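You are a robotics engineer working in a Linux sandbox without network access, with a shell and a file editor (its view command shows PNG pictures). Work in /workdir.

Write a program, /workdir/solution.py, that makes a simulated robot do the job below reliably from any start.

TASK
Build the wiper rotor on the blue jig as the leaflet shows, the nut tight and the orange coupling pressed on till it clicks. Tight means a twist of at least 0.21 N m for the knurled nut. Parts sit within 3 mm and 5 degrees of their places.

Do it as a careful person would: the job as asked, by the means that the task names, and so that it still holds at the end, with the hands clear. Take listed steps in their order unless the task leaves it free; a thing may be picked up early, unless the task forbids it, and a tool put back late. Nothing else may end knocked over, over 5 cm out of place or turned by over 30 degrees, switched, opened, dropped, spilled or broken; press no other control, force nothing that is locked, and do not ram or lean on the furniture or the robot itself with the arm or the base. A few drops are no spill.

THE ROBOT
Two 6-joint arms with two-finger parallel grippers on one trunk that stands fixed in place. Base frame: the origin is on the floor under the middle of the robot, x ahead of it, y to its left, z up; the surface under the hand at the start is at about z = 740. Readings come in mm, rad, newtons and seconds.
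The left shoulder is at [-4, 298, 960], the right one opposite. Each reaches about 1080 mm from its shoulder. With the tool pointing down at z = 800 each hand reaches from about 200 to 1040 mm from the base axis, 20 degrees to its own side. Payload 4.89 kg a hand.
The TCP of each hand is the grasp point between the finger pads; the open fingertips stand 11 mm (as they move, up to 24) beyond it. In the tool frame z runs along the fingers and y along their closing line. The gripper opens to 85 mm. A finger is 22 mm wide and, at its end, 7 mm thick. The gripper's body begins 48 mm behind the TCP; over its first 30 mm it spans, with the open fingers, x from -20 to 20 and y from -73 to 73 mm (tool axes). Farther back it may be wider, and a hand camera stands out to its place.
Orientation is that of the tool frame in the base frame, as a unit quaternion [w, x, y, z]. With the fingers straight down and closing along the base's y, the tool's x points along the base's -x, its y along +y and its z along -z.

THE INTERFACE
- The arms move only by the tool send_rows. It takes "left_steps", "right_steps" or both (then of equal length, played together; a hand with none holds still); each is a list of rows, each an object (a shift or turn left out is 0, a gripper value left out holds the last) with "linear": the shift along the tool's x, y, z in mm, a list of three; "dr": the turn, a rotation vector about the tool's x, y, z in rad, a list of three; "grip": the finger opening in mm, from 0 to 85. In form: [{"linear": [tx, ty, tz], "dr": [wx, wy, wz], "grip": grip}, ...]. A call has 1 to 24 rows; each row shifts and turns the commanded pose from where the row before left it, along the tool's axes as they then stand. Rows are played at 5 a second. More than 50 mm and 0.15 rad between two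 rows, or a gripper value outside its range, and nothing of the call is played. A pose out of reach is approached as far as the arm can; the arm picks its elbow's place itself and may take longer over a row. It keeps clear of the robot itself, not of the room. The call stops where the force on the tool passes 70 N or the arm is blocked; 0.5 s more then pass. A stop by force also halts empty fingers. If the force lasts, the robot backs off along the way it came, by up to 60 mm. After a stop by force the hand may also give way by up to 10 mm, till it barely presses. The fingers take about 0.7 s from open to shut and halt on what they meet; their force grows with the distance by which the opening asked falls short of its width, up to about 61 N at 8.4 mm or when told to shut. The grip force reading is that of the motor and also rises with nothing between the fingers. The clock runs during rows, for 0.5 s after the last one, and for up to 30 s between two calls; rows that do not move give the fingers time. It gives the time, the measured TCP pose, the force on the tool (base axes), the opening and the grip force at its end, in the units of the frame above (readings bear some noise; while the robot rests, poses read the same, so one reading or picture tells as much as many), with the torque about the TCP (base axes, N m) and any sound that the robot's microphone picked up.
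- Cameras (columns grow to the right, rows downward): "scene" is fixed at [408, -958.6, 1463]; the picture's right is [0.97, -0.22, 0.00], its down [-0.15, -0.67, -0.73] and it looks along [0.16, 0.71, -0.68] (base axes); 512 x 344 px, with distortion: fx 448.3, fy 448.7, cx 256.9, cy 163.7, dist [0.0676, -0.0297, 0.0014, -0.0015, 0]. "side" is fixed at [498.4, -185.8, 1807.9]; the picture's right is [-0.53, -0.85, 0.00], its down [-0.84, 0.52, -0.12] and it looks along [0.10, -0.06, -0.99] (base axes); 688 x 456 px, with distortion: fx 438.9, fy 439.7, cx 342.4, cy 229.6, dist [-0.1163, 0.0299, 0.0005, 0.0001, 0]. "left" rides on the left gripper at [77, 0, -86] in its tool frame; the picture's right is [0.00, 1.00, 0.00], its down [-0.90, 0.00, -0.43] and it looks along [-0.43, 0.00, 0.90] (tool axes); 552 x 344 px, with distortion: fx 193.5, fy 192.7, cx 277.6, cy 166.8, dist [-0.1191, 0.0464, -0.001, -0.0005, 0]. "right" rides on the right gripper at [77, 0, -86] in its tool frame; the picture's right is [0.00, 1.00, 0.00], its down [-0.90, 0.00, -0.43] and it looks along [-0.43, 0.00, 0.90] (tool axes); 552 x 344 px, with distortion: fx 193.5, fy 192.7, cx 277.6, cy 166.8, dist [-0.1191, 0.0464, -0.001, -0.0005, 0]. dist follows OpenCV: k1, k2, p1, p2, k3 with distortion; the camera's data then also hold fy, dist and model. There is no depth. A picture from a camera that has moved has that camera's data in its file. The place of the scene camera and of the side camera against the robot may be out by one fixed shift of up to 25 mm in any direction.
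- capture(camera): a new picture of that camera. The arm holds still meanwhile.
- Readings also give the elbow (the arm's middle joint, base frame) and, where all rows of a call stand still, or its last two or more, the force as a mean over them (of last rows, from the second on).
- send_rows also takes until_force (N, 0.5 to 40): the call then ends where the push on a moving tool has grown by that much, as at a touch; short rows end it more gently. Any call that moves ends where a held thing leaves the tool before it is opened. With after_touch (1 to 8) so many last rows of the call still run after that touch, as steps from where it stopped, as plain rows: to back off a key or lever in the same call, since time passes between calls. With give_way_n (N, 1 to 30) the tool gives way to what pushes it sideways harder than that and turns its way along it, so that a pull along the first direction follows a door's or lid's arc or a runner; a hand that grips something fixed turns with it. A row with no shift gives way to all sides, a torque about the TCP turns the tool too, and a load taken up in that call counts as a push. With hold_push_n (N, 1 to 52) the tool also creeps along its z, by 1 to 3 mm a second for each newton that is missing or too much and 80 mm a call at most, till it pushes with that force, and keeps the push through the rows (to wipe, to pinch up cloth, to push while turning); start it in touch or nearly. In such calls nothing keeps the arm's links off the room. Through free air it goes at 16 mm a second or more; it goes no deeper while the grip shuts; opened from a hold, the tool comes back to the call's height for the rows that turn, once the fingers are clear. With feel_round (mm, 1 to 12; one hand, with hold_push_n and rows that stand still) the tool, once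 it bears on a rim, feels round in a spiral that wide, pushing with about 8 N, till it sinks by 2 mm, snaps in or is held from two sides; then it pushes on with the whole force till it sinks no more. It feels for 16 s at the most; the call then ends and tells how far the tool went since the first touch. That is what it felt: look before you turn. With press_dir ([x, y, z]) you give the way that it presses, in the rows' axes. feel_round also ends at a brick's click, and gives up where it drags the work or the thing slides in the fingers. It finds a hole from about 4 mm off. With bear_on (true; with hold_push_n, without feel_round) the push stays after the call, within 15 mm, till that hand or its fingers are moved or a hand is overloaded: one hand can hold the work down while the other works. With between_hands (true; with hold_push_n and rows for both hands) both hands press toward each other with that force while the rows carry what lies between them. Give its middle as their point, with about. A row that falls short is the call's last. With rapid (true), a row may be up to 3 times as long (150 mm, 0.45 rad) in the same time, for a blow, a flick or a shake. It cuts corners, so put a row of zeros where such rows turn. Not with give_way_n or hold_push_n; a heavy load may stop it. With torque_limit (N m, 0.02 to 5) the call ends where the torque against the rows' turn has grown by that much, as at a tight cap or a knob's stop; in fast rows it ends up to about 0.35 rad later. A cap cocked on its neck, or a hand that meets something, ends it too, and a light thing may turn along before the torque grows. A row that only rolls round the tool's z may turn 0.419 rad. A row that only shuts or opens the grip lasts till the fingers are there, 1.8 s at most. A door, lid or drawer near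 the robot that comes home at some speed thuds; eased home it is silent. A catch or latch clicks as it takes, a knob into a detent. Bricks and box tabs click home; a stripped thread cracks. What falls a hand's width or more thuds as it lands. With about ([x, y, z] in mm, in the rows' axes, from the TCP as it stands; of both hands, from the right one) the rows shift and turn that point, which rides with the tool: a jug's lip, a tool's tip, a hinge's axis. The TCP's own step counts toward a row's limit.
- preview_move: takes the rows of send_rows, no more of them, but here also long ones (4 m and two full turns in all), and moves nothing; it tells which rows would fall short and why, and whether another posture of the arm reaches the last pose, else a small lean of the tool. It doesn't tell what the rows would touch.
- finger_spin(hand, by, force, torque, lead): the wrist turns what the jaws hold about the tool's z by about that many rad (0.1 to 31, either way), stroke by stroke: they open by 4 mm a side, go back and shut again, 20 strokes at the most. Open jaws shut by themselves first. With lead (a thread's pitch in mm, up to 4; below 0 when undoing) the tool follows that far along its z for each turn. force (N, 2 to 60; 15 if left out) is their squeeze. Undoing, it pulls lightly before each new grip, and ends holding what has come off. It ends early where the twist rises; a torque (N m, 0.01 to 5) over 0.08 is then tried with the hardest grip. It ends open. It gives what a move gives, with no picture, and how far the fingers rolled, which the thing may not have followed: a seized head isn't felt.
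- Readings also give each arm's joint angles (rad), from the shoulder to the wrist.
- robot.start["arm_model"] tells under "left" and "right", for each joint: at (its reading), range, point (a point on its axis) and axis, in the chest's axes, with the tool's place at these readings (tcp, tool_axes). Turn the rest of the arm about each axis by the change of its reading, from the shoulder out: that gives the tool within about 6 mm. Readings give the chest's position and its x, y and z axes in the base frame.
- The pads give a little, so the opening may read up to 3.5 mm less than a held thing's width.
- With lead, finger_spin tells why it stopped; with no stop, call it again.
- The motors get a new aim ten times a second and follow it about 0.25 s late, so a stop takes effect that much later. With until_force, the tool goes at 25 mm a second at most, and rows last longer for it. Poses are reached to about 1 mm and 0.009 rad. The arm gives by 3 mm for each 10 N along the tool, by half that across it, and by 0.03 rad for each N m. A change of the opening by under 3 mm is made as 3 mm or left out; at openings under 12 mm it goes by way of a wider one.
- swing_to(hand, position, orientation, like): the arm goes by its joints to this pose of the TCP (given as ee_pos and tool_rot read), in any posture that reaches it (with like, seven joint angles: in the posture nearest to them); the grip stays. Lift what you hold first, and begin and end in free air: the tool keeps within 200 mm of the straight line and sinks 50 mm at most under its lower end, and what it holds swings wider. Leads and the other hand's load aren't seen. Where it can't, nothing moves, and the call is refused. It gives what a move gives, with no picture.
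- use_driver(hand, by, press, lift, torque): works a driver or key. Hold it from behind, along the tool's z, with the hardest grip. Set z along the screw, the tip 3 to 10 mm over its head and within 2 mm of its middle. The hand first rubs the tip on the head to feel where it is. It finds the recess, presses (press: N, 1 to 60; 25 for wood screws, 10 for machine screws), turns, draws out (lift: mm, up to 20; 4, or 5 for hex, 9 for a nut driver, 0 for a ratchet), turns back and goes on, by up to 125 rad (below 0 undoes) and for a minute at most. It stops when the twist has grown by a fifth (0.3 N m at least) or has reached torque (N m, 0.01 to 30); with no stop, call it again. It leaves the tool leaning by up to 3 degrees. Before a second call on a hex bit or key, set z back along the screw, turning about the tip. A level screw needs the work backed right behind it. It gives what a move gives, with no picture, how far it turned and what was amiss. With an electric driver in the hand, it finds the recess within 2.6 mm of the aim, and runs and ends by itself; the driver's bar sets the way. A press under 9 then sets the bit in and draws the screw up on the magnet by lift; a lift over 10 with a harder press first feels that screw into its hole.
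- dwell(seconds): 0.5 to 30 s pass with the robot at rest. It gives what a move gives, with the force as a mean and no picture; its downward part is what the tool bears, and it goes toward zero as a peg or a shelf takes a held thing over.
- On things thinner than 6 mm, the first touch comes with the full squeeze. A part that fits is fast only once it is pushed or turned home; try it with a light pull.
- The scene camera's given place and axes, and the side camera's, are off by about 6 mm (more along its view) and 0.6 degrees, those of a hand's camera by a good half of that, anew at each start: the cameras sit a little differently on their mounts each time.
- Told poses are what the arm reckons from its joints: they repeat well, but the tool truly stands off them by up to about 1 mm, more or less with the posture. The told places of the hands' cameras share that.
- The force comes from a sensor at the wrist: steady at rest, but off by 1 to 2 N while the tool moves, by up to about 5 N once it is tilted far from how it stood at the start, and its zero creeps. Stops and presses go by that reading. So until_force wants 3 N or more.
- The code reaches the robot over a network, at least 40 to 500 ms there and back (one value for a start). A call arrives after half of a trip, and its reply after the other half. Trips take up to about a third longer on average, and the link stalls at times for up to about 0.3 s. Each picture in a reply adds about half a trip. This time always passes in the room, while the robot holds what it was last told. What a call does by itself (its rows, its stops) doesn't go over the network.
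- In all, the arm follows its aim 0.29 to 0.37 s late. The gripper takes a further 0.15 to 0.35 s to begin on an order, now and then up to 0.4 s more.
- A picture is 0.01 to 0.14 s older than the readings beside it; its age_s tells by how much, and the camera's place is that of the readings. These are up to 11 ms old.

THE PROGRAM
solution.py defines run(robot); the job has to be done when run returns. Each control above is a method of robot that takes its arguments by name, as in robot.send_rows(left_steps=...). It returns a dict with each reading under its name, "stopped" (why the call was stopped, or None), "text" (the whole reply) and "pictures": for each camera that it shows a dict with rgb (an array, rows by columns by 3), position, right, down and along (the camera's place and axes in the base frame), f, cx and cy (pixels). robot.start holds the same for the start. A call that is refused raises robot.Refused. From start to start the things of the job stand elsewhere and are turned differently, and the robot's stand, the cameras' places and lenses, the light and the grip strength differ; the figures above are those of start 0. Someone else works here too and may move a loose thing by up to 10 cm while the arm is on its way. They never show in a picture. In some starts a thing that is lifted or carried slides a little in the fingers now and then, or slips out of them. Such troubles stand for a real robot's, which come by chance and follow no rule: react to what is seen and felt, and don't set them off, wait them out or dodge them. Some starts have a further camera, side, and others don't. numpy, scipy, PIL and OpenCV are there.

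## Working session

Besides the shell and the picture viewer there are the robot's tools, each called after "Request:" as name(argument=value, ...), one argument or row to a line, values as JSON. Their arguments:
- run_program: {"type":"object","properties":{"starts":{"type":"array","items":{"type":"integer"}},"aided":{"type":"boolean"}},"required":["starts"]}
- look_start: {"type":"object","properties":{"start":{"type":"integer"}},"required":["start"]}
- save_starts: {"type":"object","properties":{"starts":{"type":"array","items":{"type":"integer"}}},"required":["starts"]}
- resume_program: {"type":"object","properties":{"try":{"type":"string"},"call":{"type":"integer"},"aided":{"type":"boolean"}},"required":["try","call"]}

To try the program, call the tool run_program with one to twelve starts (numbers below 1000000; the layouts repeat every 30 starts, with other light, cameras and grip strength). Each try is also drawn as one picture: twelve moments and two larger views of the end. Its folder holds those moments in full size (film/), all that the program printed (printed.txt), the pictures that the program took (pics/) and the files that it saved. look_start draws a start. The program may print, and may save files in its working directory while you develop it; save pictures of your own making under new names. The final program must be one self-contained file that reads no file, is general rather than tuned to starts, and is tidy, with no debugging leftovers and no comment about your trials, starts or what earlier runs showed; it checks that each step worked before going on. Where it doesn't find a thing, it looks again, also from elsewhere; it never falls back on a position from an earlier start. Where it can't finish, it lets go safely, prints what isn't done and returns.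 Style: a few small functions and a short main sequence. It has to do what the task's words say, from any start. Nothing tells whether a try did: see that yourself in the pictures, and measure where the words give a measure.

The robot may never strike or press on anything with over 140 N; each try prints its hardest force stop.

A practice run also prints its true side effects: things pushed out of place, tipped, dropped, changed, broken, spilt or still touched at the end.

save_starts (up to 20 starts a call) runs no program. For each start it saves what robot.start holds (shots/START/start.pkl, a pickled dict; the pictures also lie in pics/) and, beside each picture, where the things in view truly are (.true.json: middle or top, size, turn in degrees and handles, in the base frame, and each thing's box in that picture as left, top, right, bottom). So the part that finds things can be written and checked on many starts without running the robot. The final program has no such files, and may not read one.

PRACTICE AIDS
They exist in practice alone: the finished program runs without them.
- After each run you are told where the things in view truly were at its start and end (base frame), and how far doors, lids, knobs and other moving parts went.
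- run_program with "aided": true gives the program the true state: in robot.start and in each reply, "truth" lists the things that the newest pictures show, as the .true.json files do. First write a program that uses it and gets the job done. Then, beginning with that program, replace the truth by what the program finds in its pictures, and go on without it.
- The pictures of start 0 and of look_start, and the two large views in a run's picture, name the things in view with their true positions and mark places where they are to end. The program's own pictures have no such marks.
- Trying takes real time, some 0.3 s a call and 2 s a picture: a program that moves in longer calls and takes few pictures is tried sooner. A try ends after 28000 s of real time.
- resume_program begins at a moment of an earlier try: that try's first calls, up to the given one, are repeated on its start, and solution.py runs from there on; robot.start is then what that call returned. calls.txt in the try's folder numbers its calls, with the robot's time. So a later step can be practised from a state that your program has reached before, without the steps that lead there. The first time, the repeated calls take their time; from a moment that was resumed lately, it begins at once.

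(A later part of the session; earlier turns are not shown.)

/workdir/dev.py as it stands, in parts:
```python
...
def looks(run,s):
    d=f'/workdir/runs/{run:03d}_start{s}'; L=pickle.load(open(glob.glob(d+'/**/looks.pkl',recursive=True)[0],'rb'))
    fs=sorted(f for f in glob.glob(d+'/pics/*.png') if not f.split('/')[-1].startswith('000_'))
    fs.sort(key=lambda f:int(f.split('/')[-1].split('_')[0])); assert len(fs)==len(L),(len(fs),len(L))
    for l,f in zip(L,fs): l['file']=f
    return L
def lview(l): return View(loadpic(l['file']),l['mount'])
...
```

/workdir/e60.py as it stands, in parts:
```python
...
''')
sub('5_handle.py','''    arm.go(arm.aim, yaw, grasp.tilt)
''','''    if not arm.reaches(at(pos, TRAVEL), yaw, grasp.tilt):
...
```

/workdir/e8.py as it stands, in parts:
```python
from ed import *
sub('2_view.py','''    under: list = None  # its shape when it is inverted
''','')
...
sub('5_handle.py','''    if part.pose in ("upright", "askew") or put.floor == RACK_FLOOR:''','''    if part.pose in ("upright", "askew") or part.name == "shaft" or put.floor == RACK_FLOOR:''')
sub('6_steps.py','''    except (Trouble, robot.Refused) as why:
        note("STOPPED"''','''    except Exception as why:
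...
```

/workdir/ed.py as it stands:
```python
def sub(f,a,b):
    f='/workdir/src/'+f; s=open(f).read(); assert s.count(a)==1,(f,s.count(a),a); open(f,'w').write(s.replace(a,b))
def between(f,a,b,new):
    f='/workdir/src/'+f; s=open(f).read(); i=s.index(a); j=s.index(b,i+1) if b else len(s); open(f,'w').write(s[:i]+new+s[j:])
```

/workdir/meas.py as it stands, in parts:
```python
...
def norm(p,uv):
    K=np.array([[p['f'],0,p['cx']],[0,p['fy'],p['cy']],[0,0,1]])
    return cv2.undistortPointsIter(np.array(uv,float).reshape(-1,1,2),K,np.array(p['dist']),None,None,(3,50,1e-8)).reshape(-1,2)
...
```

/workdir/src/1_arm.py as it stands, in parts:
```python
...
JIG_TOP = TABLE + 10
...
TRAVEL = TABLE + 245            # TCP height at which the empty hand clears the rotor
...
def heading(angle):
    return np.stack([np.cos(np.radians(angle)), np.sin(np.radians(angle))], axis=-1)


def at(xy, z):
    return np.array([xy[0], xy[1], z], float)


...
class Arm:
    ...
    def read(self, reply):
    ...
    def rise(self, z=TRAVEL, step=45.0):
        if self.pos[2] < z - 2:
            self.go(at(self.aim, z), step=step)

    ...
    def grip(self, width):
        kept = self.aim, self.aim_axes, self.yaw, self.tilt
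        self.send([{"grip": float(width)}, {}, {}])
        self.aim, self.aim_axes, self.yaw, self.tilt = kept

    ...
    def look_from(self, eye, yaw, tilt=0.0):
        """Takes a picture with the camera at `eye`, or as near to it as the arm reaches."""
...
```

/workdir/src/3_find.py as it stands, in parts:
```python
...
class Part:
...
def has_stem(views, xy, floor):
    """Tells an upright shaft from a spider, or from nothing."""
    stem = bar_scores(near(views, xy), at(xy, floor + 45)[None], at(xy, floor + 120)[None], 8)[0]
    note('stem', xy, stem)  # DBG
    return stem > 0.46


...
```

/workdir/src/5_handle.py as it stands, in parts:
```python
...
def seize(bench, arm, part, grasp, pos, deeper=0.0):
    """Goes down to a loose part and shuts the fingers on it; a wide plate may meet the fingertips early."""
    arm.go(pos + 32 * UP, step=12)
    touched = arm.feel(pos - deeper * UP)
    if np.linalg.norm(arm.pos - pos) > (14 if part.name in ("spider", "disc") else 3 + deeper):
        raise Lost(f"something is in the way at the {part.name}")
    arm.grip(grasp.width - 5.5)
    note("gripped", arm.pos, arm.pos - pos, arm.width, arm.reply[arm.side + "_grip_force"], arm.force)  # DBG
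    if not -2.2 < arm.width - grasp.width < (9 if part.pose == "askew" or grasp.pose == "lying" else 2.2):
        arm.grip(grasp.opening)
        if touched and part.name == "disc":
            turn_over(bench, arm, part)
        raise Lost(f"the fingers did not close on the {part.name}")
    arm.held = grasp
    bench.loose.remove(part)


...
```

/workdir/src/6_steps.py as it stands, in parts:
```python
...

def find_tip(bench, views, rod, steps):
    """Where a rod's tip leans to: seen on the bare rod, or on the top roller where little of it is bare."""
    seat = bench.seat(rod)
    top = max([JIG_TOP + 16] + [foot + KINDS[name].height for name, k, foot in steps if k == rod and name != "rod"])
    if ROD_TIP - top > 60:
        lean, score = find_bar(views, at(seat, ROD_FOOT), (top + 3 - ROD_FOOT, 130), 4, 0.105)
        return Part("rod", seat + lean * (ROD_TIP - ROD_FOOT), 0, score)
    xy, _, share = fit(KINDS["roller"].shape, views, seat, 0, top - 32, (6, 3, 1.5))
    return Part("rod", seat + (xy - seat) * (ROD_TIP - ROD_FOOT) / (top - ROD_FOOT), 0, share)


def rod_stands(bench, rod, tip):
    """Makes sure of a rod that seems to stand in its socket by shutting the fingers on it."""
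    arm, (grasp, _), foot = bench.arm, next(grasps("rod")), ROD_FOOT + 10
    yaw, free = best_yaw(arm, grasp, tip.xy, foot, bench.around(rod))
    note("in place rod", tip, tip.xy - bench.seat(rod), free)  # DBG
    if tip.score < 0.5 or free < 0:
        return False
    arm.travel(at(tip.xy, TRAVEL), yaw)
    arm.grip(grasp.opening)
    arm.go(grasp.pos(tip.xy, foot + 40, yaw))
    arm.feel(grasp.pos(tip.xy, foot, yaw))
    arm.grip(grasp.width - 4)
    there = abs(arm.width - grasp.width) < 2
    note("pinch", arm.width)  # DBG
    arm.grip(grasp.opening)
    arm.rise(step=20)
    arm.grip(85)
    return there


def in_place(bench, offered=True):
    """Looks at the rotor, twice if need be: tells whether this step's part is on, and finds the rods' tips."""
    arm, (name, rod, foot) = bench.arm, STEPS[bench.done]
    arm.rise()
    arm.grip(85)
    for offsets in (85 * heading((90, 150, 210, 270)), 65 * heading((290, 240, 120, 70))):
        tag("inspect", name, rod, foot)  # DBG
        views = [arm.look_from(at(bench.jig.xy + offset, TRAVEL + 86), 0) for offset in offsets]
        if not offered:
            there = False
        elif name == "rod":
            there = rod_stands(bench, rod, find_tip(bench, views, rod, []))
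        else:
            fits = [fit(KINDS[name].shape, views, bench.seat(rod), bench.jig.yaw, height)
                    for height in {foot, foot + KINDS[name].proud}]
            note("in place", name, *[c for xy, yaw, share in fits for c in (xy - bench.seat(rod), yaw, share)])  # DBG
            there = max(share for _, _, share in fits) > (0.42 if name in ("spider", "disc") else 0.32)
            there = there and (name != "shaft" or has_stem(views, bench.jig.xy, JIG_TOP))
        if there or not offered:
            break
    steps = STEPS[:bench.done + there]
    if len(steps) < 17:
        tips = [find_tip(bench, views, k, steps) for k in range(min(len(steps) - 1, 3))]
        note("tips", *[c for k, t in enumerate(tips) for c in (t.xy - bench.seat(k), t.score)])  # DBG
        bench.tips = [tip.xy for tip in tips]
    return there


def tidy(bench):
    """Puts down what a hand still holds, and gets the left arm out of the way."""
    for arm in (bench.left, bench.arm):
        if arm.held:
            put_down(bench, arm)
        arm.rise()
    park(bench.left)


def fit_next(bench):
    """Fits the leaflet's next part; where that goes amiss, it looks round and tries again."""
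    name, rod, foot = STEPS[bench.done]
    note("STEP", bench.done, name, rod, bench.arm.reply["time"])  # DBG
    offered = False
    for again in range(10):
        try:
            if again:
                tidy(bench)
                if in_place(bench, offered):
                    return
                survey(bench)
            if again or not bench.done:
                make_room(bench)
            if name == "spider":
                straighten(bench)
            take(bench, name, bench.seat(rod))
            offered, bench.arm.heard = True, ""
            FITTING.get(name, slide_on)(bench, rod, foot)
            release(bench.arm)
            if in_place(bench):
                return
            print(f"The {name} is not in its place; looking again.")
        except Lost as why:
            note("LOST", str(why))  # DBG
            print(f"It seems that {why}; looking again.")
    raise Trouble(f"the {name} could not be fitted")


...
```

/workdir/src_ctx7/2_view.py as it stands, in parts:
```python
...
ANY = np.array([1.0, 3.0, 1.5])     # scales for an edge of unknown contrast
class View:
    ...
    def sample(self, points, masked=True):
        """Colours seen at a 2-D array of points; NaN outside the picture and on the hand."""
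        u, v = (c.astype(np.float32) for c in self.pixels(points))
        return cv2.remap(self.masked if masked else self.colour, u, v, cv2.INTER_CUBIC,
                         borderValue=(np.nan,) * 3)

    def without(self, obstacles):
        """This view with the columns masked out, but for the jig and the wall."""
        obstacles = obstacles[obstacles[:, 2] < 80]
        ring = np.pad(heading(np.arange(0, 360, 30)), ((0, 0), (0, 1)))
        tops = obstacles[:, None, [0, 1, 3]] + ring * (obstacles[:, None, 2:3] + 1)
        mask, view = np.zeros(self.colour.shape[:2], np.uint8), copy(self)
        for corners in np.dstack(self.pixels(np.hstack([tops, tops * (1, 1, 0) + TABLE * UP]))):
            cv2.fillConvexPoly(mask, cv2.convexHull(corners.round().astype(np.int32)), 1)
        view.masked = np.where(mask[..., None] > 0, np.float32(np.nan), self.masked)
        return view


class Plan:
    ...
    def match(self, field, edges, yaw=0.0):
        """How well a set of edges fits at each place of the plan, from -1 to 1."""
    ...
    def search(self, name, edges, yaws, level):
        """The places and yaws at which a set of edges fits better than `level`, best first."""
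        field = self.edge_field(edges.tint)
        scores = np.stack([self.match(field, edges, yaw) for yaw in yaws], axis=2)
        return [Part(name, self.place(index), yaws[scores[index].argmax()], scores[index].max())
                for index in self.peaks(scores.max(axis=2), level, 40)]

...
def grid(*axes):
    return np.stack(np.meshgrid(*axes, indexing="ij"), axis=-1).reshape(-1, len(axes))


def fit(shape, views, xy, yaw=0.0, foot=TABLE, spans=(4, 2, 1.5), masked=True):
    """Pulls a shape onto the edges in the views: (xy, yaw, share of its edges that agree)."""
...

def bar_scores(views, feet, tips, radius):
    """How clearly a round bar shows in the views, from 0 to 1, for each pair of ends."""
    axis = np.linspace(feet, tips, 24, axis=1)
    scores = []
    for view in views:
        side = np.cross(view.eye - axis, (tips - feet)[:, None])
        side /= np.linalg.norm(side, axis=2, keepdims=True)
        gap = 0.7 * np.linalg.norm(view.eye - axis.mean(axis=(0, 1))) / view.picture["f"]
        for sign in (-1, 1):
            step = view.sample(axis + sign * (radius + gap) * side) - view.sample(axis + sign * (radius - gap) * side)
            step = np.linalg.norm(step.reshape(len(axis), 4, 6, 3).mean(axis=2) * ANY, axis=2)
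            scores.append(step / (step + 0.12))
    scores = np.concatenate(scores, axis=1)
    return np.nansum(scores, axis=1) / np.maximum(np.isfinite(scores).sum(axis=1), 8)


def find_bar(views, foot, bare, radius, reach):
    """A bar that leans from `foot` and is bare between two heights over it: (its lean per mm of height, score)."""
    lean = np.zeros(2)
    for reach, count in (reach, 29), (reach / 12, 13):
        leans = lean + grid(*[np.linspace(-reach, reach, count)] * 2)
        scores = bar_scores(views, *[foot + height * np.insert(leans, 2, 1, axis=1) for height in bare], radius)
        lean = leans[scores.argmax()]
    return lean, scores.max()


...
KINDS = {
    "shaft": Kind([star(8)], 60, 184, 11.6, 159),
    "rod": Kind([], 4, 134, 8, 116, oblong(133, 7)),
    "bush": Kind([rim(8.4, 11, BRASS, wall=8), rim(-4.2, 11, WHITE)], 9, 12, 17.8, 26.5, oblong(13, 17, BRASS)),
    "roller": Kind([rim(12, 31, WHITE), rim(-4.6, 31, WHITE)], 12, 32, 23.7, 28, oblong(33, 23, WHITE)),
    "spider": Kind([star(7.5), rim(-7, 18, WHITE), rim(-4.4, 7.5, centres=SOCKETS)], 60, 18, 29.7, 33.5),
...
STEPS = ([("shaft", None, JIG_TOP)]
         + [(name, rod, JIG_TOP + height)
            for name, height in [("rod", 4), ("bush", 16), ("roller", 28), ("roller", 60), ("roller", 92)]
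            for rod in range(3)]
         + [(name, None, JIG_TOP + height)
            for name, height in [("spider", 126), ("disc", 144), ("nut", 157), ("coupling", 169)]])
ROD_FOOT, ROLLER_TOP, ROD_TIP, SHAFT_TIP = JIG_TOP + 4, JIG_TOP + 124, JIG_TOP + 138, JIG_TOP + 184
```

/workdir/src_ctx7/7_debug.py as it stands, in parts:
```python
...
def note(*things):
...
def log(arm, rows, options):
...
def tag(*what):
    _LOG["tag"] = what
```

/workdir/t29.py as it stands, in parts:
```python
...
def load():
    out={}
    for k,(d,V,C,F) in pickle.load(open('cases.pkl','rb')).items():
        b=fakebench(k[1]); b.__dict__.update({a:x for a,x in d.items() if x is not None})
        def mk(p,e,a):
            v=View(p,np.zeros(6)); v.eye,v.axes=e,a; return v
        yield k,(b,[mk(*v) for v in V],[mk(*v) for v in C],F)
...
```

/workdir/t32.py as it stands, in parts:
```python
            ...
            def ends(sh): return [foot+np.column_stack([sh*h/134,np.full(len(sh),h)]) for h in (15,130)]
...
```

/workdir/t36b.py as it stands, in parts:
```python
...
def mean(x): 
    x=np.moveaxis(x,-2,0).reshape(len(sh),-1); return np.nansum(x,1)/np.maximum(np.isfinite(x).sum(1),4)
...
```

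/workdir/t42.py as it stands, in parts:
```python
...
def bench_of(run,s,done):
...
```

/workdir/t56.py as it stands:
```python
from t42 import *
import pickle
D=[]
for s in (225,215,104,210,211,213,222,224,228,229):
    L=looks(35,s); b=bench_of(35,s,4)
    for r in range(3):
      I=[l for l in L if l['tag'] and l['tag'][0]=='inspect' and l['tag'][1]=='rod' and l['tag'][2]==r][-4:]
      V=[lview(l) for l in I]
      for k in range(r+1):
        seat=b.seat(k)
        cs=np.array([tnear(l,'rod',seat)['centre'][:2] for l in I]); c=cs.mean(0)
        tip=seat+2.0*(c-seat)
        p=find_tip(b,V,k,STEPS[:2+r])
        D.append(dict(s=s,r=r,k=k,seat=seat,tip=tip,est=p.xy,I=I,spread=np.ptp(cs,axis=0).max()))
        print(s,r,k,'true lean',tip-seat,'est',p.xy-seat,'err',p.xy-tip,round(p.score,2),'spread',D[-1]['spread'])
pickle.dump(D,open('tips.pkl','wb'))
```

View /workdir/v/a.png

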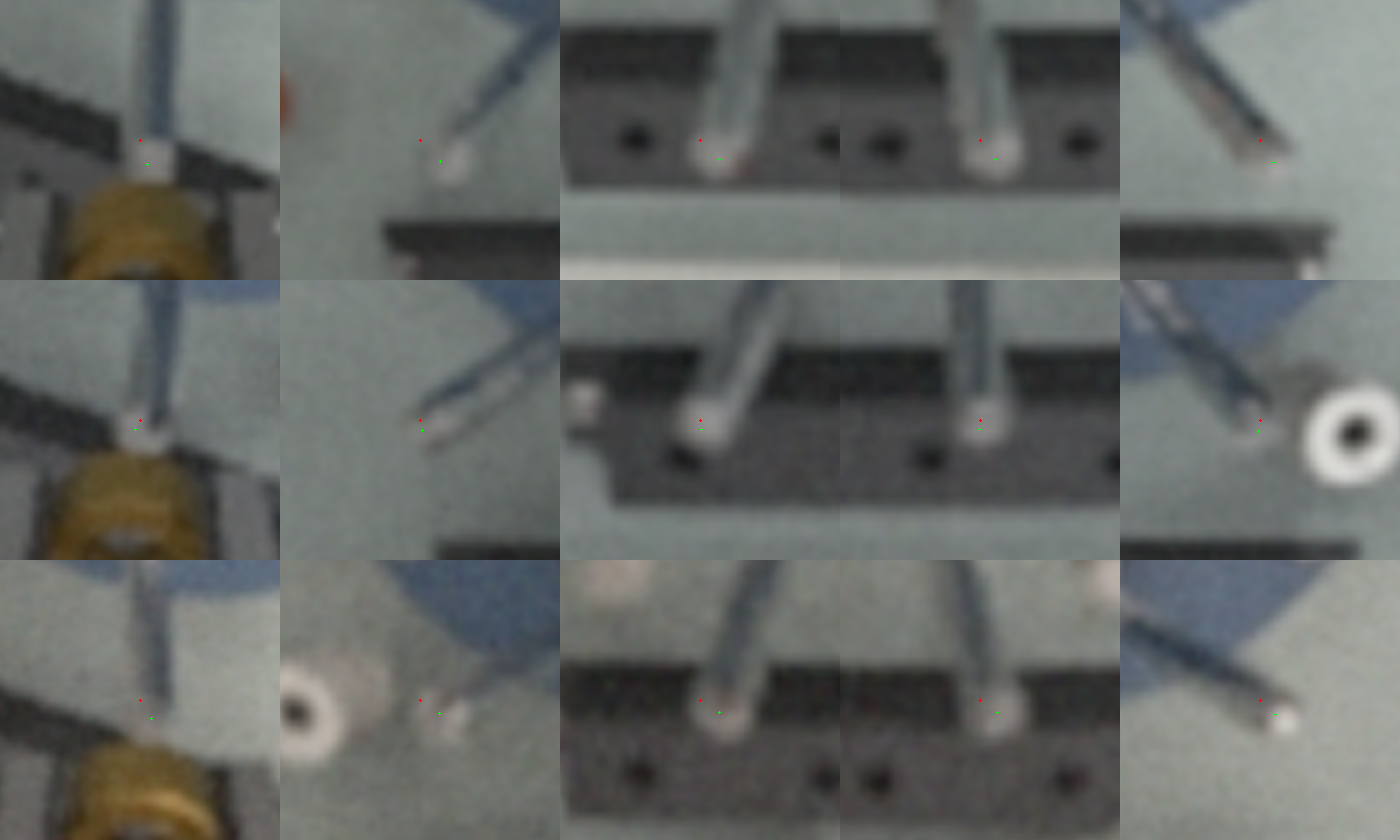

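```bash
cd /workdir && cp -r src src_ctx8 && cat > e1.py <<'E'
from ed import *
between('2_view.py','def bar_scores(','def find_bar(','''def clarity(steps):
    """How marked some steps of colour are, from 0 to 1, for each row of them; unseen ones don't count."""
    steps = np.linalg.norm(np.concatenate(steps, axis=1) * ANY, axis=2)
    return np.nansum(steps / (steps + 0.12), axis=1) / np.maximum(np.isfinite(steps).sum(axis=1), 8)


def bar_scores(views, feet, tips, radius):
    """How clearly a round bar shows in the views, for each pair of ends."""
    axis, steps = np.linspace(feet, tips, 24, axis=1), []
    for view, sign in product(views, (-1, 1)):
        side = np.cross(view.eye - axis, (tips - feet)[:, None])
        step = view.step(axis, sign * side / np.linalg.norm(side, axis=2, keepdims=True), radius)
        steps.append(step.reshape(len(axis), 4, 6, 3).mean(axis=2))
    return clarity(steps)


def cap_scores(views, tips, radius):
    """How clearly the round end of a bar shows in the views, for each of its places."""
    around = heading(np.arange(0, 360, 22.5))
    return clarity([view.step(tips[:, None], around @ view.across(tips.mean(axis=0)), radius) for view in views])


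''')
sub('2_view.py','''    def without(self, obstacles):''','''    def across(self, point):
        """Two directions square to the line of sight to a point."""
        return np.linalg.svd([point - self.eye])[2][1:]

    def step(self, middles, outward, radius):
        """By how much the colour changes on the way out from some points, at a given distance from them."""
        gap = 0.75 * np.linalg.norm(self.eye - middles.mean(axis=(0, 1))) / self.picture["f"]
        return self.sample(middles + (radius + gap) * outward) - self.sample(middles + (radius - gap) * outward)

    def without(self, obstacles):''')
between('6_steps.py','def find_tip(','def rod_stands(','''def find_tip(bench, views, rod, steps):
    """Where a rod's tip leans to: seen on the bare rod, or on the top roller where little of it is bare."""
    seat, length = bench.seat(rod), ROD_TIP - ROD_FOOT
    top = max([JIG_TOP + 16] + [foot + KINDS[name].height for name, k, foot in steps if k == rod and name != "rod"])
    if ROD_TIP - top < 60:
        xy, _, share = fit(KINDS["roller"].shape, views, seat, 0, top - 32, (6, 3, 1.5))
        return Part("rod", seat + (xy - seat) * length / (top - ROD_FOOT), 0, share)
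    foot = at(seat, ROD_FOOT)
    lean, score = find_bar(views, foot, (top + 3 - ROD_FOOT, 130), 4, 0.105)
    axes = np.insert(lean + grid(*[np.linspace(-0.03, 0.03, 25)] * 2), 2, 1, axis=1)
    scores = bar_scores(views, foot + 60 * axes, foot + 130 * axes, 4) + 0.7 * cap_scores(views, foot + 131.5 * axes, 3.5)
    return Part("rod", seat + length * axes[scores.argmax(), :2], 0, score)


''')
E
cat ed.py; python3 e1.py && python3 t56.py > /tmp/o.txt; python3 - <<'E'
import pickle,numpy as np
D=pickle.load(open('/workdir/tips.pkl','rb'))
E=np.array([d['est']-d['tip'] for d in D]); S=np.array([d['s'] for d in D])
for s in set(S): E[S==s]-=E[S==s].mean(0)
print(E.std(0),np.sort(np.linalg.norm(E,axis=1))[-4:])
E
head -5 /tmp/o.txt
```

```text
def sub(f,a,b):
    f='/workdir/src/'+f; s=open(f).read(); assert s.count(a)==1,(f,s.count(a),a); open(f,'w').write(s.replace(a,b))
def between(f,a,b,new):
    f='/workdir/src/'+f; s=open(f).read(); i=s.index(a); j=s.index(b,i+1) if b else len(s); open(f,'w').write(s[:i]+new+s[j:])
[0.7620398  0.76633628] [1.8110217  1.81319242 1.88926156 1.92474002]
225 0 0 true lean [0.4  3.17] est [-0.56  0.84] err [-0.96 -2.33] 0.59 spread 0.0
225 1 0 true lean [ 0.4  13.17] est [-0.14 12.2 ] err [-0.54 -0.97] 0.66 spread 0.0
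225 1 1 true lean [0.25 1.78] est [0.81 0.28] err [ 0.55 -1.5 ] 0.7 spread 0.0
225 2 0 true lean [ 0.4  13.17] est [ 0.2  12.73] err [-0.2  -0.44] 0.63 spread 0.0
225 2 1 true lean [ 4.25 13.78] est [ 3.96 12.14] err [-0.29 -1.63] 0.74 spread 0.0
```

```bash
cd /workdir && sed -i 's/gap = 0.75 \* np.linalg.norm(self.eye/gap = 0.7 * np.linalg.norm(self.eye/' src/2_view.py && cat > t61.py <<'E'
import glob,re,collections
for f in sorted(glob.glob('runs/03[0-4]_start*/log.txt')):
    L=open(f).read().splitlines(); step=None
    for k,l in enumerate(L):
        m=re.search(r'STEP (\d+) (\w+) (\w+)',l)
        if m: step=(m[2],m[3])
        m=re.match(r'#(\d+) +right \[([-\d.]+), ([-\d.]+), ([-\d.]+)\].*TOUCH',l)
        if m and k+2<len(L):
            for n in L[k+1:k+3]:
                q=re.match(r'#(\d+) (lowered|gripped|top height)',n)
                if q and int(q[1])-int(m[1])==(2 if q[2]=='gripped' else 1) and '225' not in f: print(f[5:17],step,l[:100],'|',L[k+1][:90]); break
E
python3 t61.py | cut -c1-260
```

```text
033_start210 ('bush', '2') #305     right [712.7, -292.3, 899.9] F [0.2, -1.1, 0.2] w 18.0 [] stopped in row 10 (right hand): T | #305 lowered [712.74, -292.27, 873.4] aim [712.95, -292.13] 871.0
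033_start217 ('bush', '2') #256     right [613.6, -240.7, 898.6] F [-0.1, 0.5, 0.5] w 17.6 [] stopped in row 10 (right hand): T | #256 lowered [613.67, -240.7, 872.1] aim [613.46, -240.77] 871.0
034_start219 ('spider', 'None') #568     right [675.0, -199.6, 935.4] F [0.5, -0.8, -3.7] w 29.7 [] stopped in row 14 (right hand):  | #569     right [675.0, -199.4, 935.5] F [0.3, -0.9, -4.4] w 29.7 [] stopped in row 3 (righ
034_start219 ('coupling', 'None') #676     right [674.7, -199.8, 977.6] F [0.0, -0.3, -1.0] w 0.0 [] stopped in row 7 (right hand): TO | #677     right [674.6, -199.7, 975.4] F [0.0, -0.8, -1.1] w 0.0 [] stopped in row 3 (right
034_start220 ('coupling', 'None') #672     right [675.0, -199.4, 977.1] F [-0.1, 0.3, -0.5] w 0.0 [] stopped in row 7 (right hand): TO | #673     right [675.3, -200.2, 974.5] F [-0.9, 0.4, 0.7] w 0.0 [] stopped in row 3 (right 
034_start221 ('coupling', 'None') #699     right [574.9, -299.2, 978.3] F [-0.2, -0.3, -0.2] w 0.0 [] stopped in row 6 (right hand): T | #700     right [575.0, -300.2, 976.5] F [-0.4, -0.7, -0.8] w 0.0 [] stopped in row 3 (righ
034_start222 ('bush', '0') #198     right [678.2, -211.3, 899.9] F [0.1, 0.8, 0.2] w 17.9 [] stopped in row 10 (right hand): TO | #198 lowered [678.2, -211.3, 873.4] aim [677.71, -211.5] 871.0
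034_start222 ('coupling', 'None') #700     right [624.8, -199.0, 978.0] F [0.4, 0.9, -0.2] w 0.0 [] stopped in row 6 (right hand): TOU | #701     right [624.8, -199.0, 977.7] F [0.0, 0.3, -0.2] w 0.0 [] stopped in row 2 (right 
034_start223 ('coupling', 'None') #763     right [674.6, -199.1, 978.8] F [0.1, 0.6, -0.9] w 0.0 [] stopped in row 6 (right hand): TOU | #764     right [674.6, -199.1, 978.8] F [0.2, 1.0, 0.7] w 0.0 [] stopped in row 2 (right h
034_start224 ('disc', 'None') #579     right [575.2, -250.3, 946.4] F [-0.4, -0.1, -2.8] w 27.5 [] stopped in row 10 (right hand): | #580 lowered [575.23, -250.5, 893.5] aim [574.99, -250.26] 892.0
034_start224 ('coupling', 'None') #657     right [575.0, -250.1, 978.6] F [-0.1, 0.1, -0.4] w 0.0 [] stopped in row 6 (right hand): TO | #658     right [575.0, -250.1, 977.2] F [0.2, 0.4, 0.0] w 0.0 [] stopped in row 3 (right h
034_start226 ('coupling', 'None') #836     right [725.2, -199.3, 979.2] F [0.5, -0.7, 0.5] w 0.0 [] stopped in row 6 (right hand): TOU | #837     right [725.1, -199.8, 978.7] F [0.3, -0.9, 0.0] w 0.0 [] stopped in row 3 (right 
034_start227 ('coupling', 'None') #683     right [623.9, -199.2, 977.5] F [-0.3, -0.6, 1.7] w 0.0 [] stopped in row 7 (right hand): TO | #684     right [623.9, -199.5, 974.7] F [-0.4, -0.5, 2.3] w 0.0 [] stopped in row 3 (right
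034_start228 ('bush', '0') #219     right [781.8, -206.3, 913.3] F [0.1, -0.1, -1.2] w 17.2 [] stopped in row 9 (right hand): T | #220 lowered [780.2, -206.98, 871.2] aim [781.23, -206.55] 871.0
034_start228 ('spider', 'None') #611     right [724.4, -199.2, 935.1] F [-0.2, -0.7, -1.9] w 29.7 [] stopped in row 14 (right hand): | #612     right [724.6, -199.3, 934.9] F [0.6, 0.6, -2.5] w 29.7 [] stopped in row 3 (right
034_start228 ('coupling', 'None') #719     right [724.2, -199.4, 979.3] F [0.4, 0.6, 0.7] w 0.0 [] stopped in row 6 (right hand): TOUC | #720     right [724.1, -199.4, 978.8] F [0.4, 0.7, 0.0] w 0.0 [] stopped in row 3 (right h
034_start229 ('spider', 'None') #546     right [726.1, -299.1, 935.7] F [-0.6, 0.2, -2.6] w 30.1 [] stopped in row 14 (right hand):  | #547     right [725.5, -299.3, 909.8] F [0.5, 1.0, -2.1] w 30.1 [] stopped in row 7 (right
034_start229 ('coupling', 'None') #651     right [725.8, -299.3, 977.8] F [-0.3, 0.3, -0.2] w 0.0 [] stopped in row 6 (right hand): TO | #652     right [725.8, -299.4, 976.9] F [-0.4, 0.3, -0.2] w 0.0 [] stopped in row 3 (right
```

```bash
cd /workdir && cat > t62.py <<'E'
import glob,re,collections,numpy as np
R=collections.defaultdict(list)
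for f in sorted(glob.glob('runs/03[3-4]_start*/log.txt')):
    L=open(f).read().splitlines(); step=None
    for k,l in enumerate(L):
        m=re.search(r'STEP (\d+) (\w+) (\w+)',l)
        if m: step=m[2]
        m=re.search(r'gripped \[.*?\] \[.*?\] ([\d.]+) ([\d.]+)',l)
        if m: R[step].append((float(m[1]),float(m[2])))
for n,r in R.items():
    r=np.array(r); w=np.median(r[:,0]); r=r[abs(r[:,0]-w)<2.5]
    print(n,len(r),'w',np.percentile(r[:,0],[0,10,50,90,100]),'F',np.percentile(r[:,1],[0,10,50,90,100]),np.polyfit(r[:,1],r[:,0],1).round(3))
E
python3 t62.py
```

```text
shaft 4 w [17.6  17.6  17.75 17.9  17.9 ] F [18.   18.03 23.3  31.02 32.1 ] [-0.023 18.318]
rod 63 w [7.9 7.9 8.  8.1 8.2] F [18.1  24.18 36.6  57.86 64.9 ] [-3.000e-03  8.148e+00]
bush 64 w [17.1 17.3 17.7 18.  18.2] F [17.2  17.8  25.45 33.24 42.2 ] [5.0000e-03 1.7571e+01]
roller 176 w [23.  23.1 23.7 24.1 24.1] F [16.8  18.1  28.05 35.45 45.5 ] [8.0000e-03 2.3459e+01]
spider 20 w [29.2  29.29 29.65 30.1  30.1 ] F [21.1  21.38 29.4  40.39 43.4 ] [-2.0000e-03  2.9772e+01]
disc 19 w [26.7 26.9 27.5 28.1 28.1] F [17.8  20.66 33.2  40.52 42.4 ] [1.3000e-02 2.7006e+01]
nut 20 w [30.7 31.2 31.7 32.  32.1] F [17.3  18.94 30.25 41.66 42.8 ] [2.1000e-02 3.1048e+01]
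coupling 19 w [25.5 25.5 25.6 25.9 26. ] F [16.7  18.04 28.1  35.42 40.4 ] [1.4000e-02 2.5261e+01]
```

```bash
cd /workdir && cat > t63.py <<'E'
from t42 import *
import os
def views(L,name):
    I=[l for l in L if l['tag'] and l['tag'][0]=='inspect' and l['tag'][1]==name]
    return [lview(l) for l in I[-4:]] if I else None
P=[]
for run,ss in ((33,range(210,219)),(34,[219,220,221,222,223,224,226,227,228,229]),(23,[100,102,104,109,110,111,112,113])):
  for s in ss:
    L=looks(run,s); b=bench_of(run,s,17); row=[]
    for name in ('disc','spider'):
        V=views(L,name)
        if not V: row+=[np.nan]*3; continue
        sh=KINDS['disc'].shape
        row+=[fit(x,V,b.jig.xy,0,894)[2] for x in (sh,sh[:1])]
        ring=lambda r: np.pad(b.jig.xy+r*heading(np.arange(0,360,4)),((0,0),(0,1)),constant_values=896)[None]
        row.append(clarity([v.step(at(b.jig.xy,896)[None,None],np.pad(heading(np.arange(0,360,4)),((0,0),(0,1)))[None],49.4) for v in V])[0])
    P.append(row); print(s,np.round(row,2))
P=np.array(P); print(np.nanmin(P,0),np.nanmax(P,0))
E
python3 t63.py
```

```text
210 [0.57 0.57 0.56 0.27 0.31 0.34]
211 [0.59 0.62 0.61 0.26 0.27 0.35]
212 [0.55 0.63 0.61 0.24 0.27 0.32]
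213 [0.6  0.63 0.59 0.19 0.17 0.29]
214 [0.49 0.49 0.55 0.28 0.33 0.36]
215 [0.52 0.54 0.62 0.29 0.34 0.36]
216 [0.46 0.45 0.54 0.28 0.29 0.36]
217 [0.51 0.54 0.62 0.24 0.3  0.35]
218 [0.59 0.58 0.59 0.24 0.27 0.35]
219 [0.6  0.64 0.65 0.26 0.32 0.37]
220 [0.53 0.52 0.59 0.31 0.32 0.37]
221 [0.49 0.52 0.58 0.21 0.23 0.31]
222 [0.57 0.6  0.53 0.31 0.34 0.38]
223 [0.51 0.52 0.55 0.26 0.31 0.35]
224 [0.63 0.64 0.63 0.31 0.33 0.38]
226 [0.5  0.54 0.6  0.27 0.29 0.38]
227 [0.43 0.45 0.54 0.21 0.2  0.33]
228 [0.51 0.53 0.57 0.14 0.14 0.28]
229 [0.51 0.54 0.54 0.21 0.18 0.3 ]
100 [0.43 0.43 0.53 0.23 0.28 0.34]
102 [0.61 0.66 0.6  0.24 0.26 0.35]
104 [0.48 0.51 0.6  0.3  0.33 0.39]
109 [0.59 0.61 0.58 0.29 0.3  0.4 ]
110 [0.47 0.46 0.56 0.27 0.29 0.33]
111 [0.49 0.5  0.56 0.28 0.29 0.35]
112 [0.51 0.52 0.58 0.23 0.25 0.32]
113 [0.62 0.65 0.62 0.31 0.34 0.36]
[0.43 0.43 0.53 0.14 0.14 0.28] [0.63 0.66 0.65 0.31 0.34 0.4 ]
```

```bash
cd /workdir && cat > e2.py <<'E'
from ed import *
sub('5_handle.py','arm.grip(grasp.width - 5.5)','arm.grip(grasp.width - (8 if part.name == "bush" else 5.5))')
between('6_steps.py','def in_place(','def tidy(','''def look_at_rotor(bench, radius=85, angles=(90, 150, 210, 270)):
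    bench.arm.rise()
    bench.arm.grip(85)
    tag("inspect", *STEPS[bench.done])  # DBG
    return [bench.arm.look_from(at(xy, TRAVEL + 86), 0) for xy in bench.jig.xy + radius * heading(angles)]


def is_on(bench, views, felt):
    """Tells whether this step's part is on the rotor; one that was felt home on the jig's axis need show less clearly."""
    name, rod, foot = STEPS[bench.done]
    if name == "rod":
        return rod_stands(bench, rod, find_tip(bench, views, rod, []))
    share = max(fit(KINDS[name].shape, views, bench.seat(rod), bench.jig.yaw, height)[2]
                for height in {foot, foot + KINDS[name].proud})
    note("in place", name, share)  # DBG
    least = (0.42 if name in ("spider", "disc") else 0.32) - 0.1 * (felt and rod is None)
    return share > least and (name != "shaft" or has_stem(views, bench.jig.xy, JIG_TOP))


def in_place(bench, offered=True, felt=False):
    """Looks at the rotor, twice if need be: tells whether this step's part is on, and finds the rods' tips."""
    views = look_at_rotor(bench)
    there = offered and (is_on(bench, views, felt) or is_on(bench, look_at_rotor(bench, 65, (290, 240, 120, 70)), felt))
    steps = STEPS[:bench.done + there]
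    if there and steps[-1][:2] == ("rod", 2):
        views = look_at_rotor(bench)    # the rods stand loose, and may lean anew after the fingers' visit
    if 3 < len(steps) < 17:
        tips = [find_tip(bench, views, rod, steps) for rod in range(3)]
        note("tips", *[c for k, t in enumerate(tips) for c in (t.xy - bench.seat(k), t.score)])  # DBG
        bench.tips = [tip.xy for tip in tips]
    return there


''')
sub('6_steps.py','offered, bench.arm.heard = True, ""','offered, bench.arm.heard = name != "shaft", ""')
sub('6_steps.py','if in_place(bench):','if in_place(bench, felt=True):')
E
python3 e2.py && ./build.sh && cat rep.py && grep -n "tips" src/*.py
```

```text
import sys,glob,re
run=int(sys.argv[1])
for d in sorted(glob.glob(f'/workdir/runs/{run:03d}_start*')):
    L=open(d+'/log.txt').read().splitlines(); out=[]
    n=lambda k:sum(k in l for l in L)
    extra=[]; step=None; cnt=0
    for l in L:
        if ' STEP ' in l:
            if step and cnt>{'bush':3,'roller':3}.get(step[1],1): extra.append(f'{step[0]}{step[1]}x{cnt}')
            step=l.split()[2:4]; cnt=0
        cnt+=' lowered ' in l
    g=lambda k,i:[re.sub(r'.*'+k,'',l).strip()[:i] for l in L if k in l]
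    print(d.split('start')[1],'lower+',extra,'straight',n('straighten'),'putdown',n('put down'),'TEXT',n('TEXT'),'top',g('top height',5),'press',len(g(' press ',3)),'spin',n(' spin '),'left',n('    left ')+max(n('mount')-1,0))
src/2_view.py:236:def bar_scores(views, feet, tips, radius):
src/2_view.py:238:    axis, steps = np.linspace(feet, tips, 24, axis=1), []
src/2_view.py:240:        side = np.cross(view.eye - axis, (tips - feet)[:, None])
src/2_view.py:246:def cap_scores(views, tips, radius):
src/2_view.py:249:    return clarity([view.step(tips[:, None], around @ view.across(tips.mean(axis=0)), radius) for view in views])
src/4_bench.py:33:        self.tips = []          # where the tips of the rods on the rotor lean to
src/4_bench.py:168:    """The best of some ways to take a part with the fingertips down on what it lies on: (grasp, pos, yaw, tilt)."""
src/5_handle.py:176:    """Goes down to a loose part and shuts the fingers on it; a wide plate may meet the fingertips early."""
src/6_steps.py:13:    carry(bench, arm, bench.tips[rod] if grasp.name in ("bush", "roller") else bench.seat(rod), above, yaw)
src/6_steps.py:27:    enter(arm, bench.tips[rod], ROD_TIP - 15)
src/6_steps.py:45:    for rod, tip in enumerate(bench.tips):
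src/6_steps.py:62:    """Feels for the top of what is on the shaft with the fingertips; returns by how much it is too high."""
src/6_steps.py:157:    """Looks at the rotor, twice if need be: tells whether this step's part is on, and finds the rods' tips."""
src/6_steps.py:164:        tips = [find_tip(bench, views, rod, steps) for rod in range(3)]
src/6_steps.py:165:        note("tips", *[c for k, t in enumerate(tips) for c in (t.xy - bench.seat(k), t.score)])  # DBG
src/6_steps.py:166:        bench.tips = [tip.xy for tip in tips]
src/9_rods.py:12:                arm.look_from(at(bench.tips[k] - 45 * heading(yaw), TRAVEL + 76), yaw)
```

```bash
cd /workdir && cat > e3.py <<'E'
from ed import *
between('6_steps.py','def in_place(','def tidy(','''def in_place(bench, felt=False):
    """Looks at the rotor, from other places too if need be; where this step's part is on, notes the rods' tips."""
    for radius, angles in (85, (90, 150, 210, 270)), (65, (290, 240, 120, 70)):
        views = look_at_rotor(bench, radius, angles)
        if is_on(bench, views, felt):
            note_tips(bench, views, bench.done + 1)
            return True
    return False


''')
sub('6_steps.py','''def rod_stands(''','''def note_tips(bench, views, done):
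    if 3 < done < 17:
        bench.tips = [find_tip(bench, views, rod, STEPS[:done]).xy for rod in range(3)]
        note("tips", *[t - bench.seat(k) for k, t in enumerate(bench.tips)])  # DBG


def rod_stands(''')
sub('6_steps.py','if in_place(bench, offered):','if offered and in_place(bench):')
sub('6_steps.py','''            if name == "spider":
                straighten''','''            if again or (name, rod) == ("bush", 0):     # loose rods lean anew when the fingers have been at them
                note_tips(bench, look_at_rotor(bench), bench.done)
            if name == "spider":
                straighten''')
E
python3 e3.py && ./build.sh && sed -n '/^def fit_next/,/^def let_go/p' solution.py
```

```text
def fit_next(bench):
    """Fits the leaflet's next part; where that goes amiss, it looks round and tries again."""
    name, rod, foot = STEPS[bench.done]
    note("STEP", bench.done, name, rod, bench.arm.reply["time"])  # DBG
    offered = False
    for again in range(10):
        try:
            if again:
                tidy(bench)
                if offered and in_place(bench):
                    return
                survey(bench)
            if again or not bench.done:
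                make_room(bench)
            if again or (name, rod) == ("bush", 0):     # loose rods lean anew when the fingers have been at them
                note_tips(bench, look_at_rotor(bench), bench.done)
            if name == "spider":
                straighten(bench)
            take(bench, name, bench.seat(rod))
            offered, bench.arm.heard = name != "shaft", ""
            FITTING.get(name, slide_on)(bench, rod, foot)
            release(bench.arm)
            if in_place(bench, felt=True):
                return
            print(f"The {name} is not in its place; looking again.")
        except Lost as why:
            note("LOST", str(why))  # DBG
            print(f"It seems that {why}; looking again.")
    raise Trouble(f"the {name} could not be fitted")


def let_go(bench):
```

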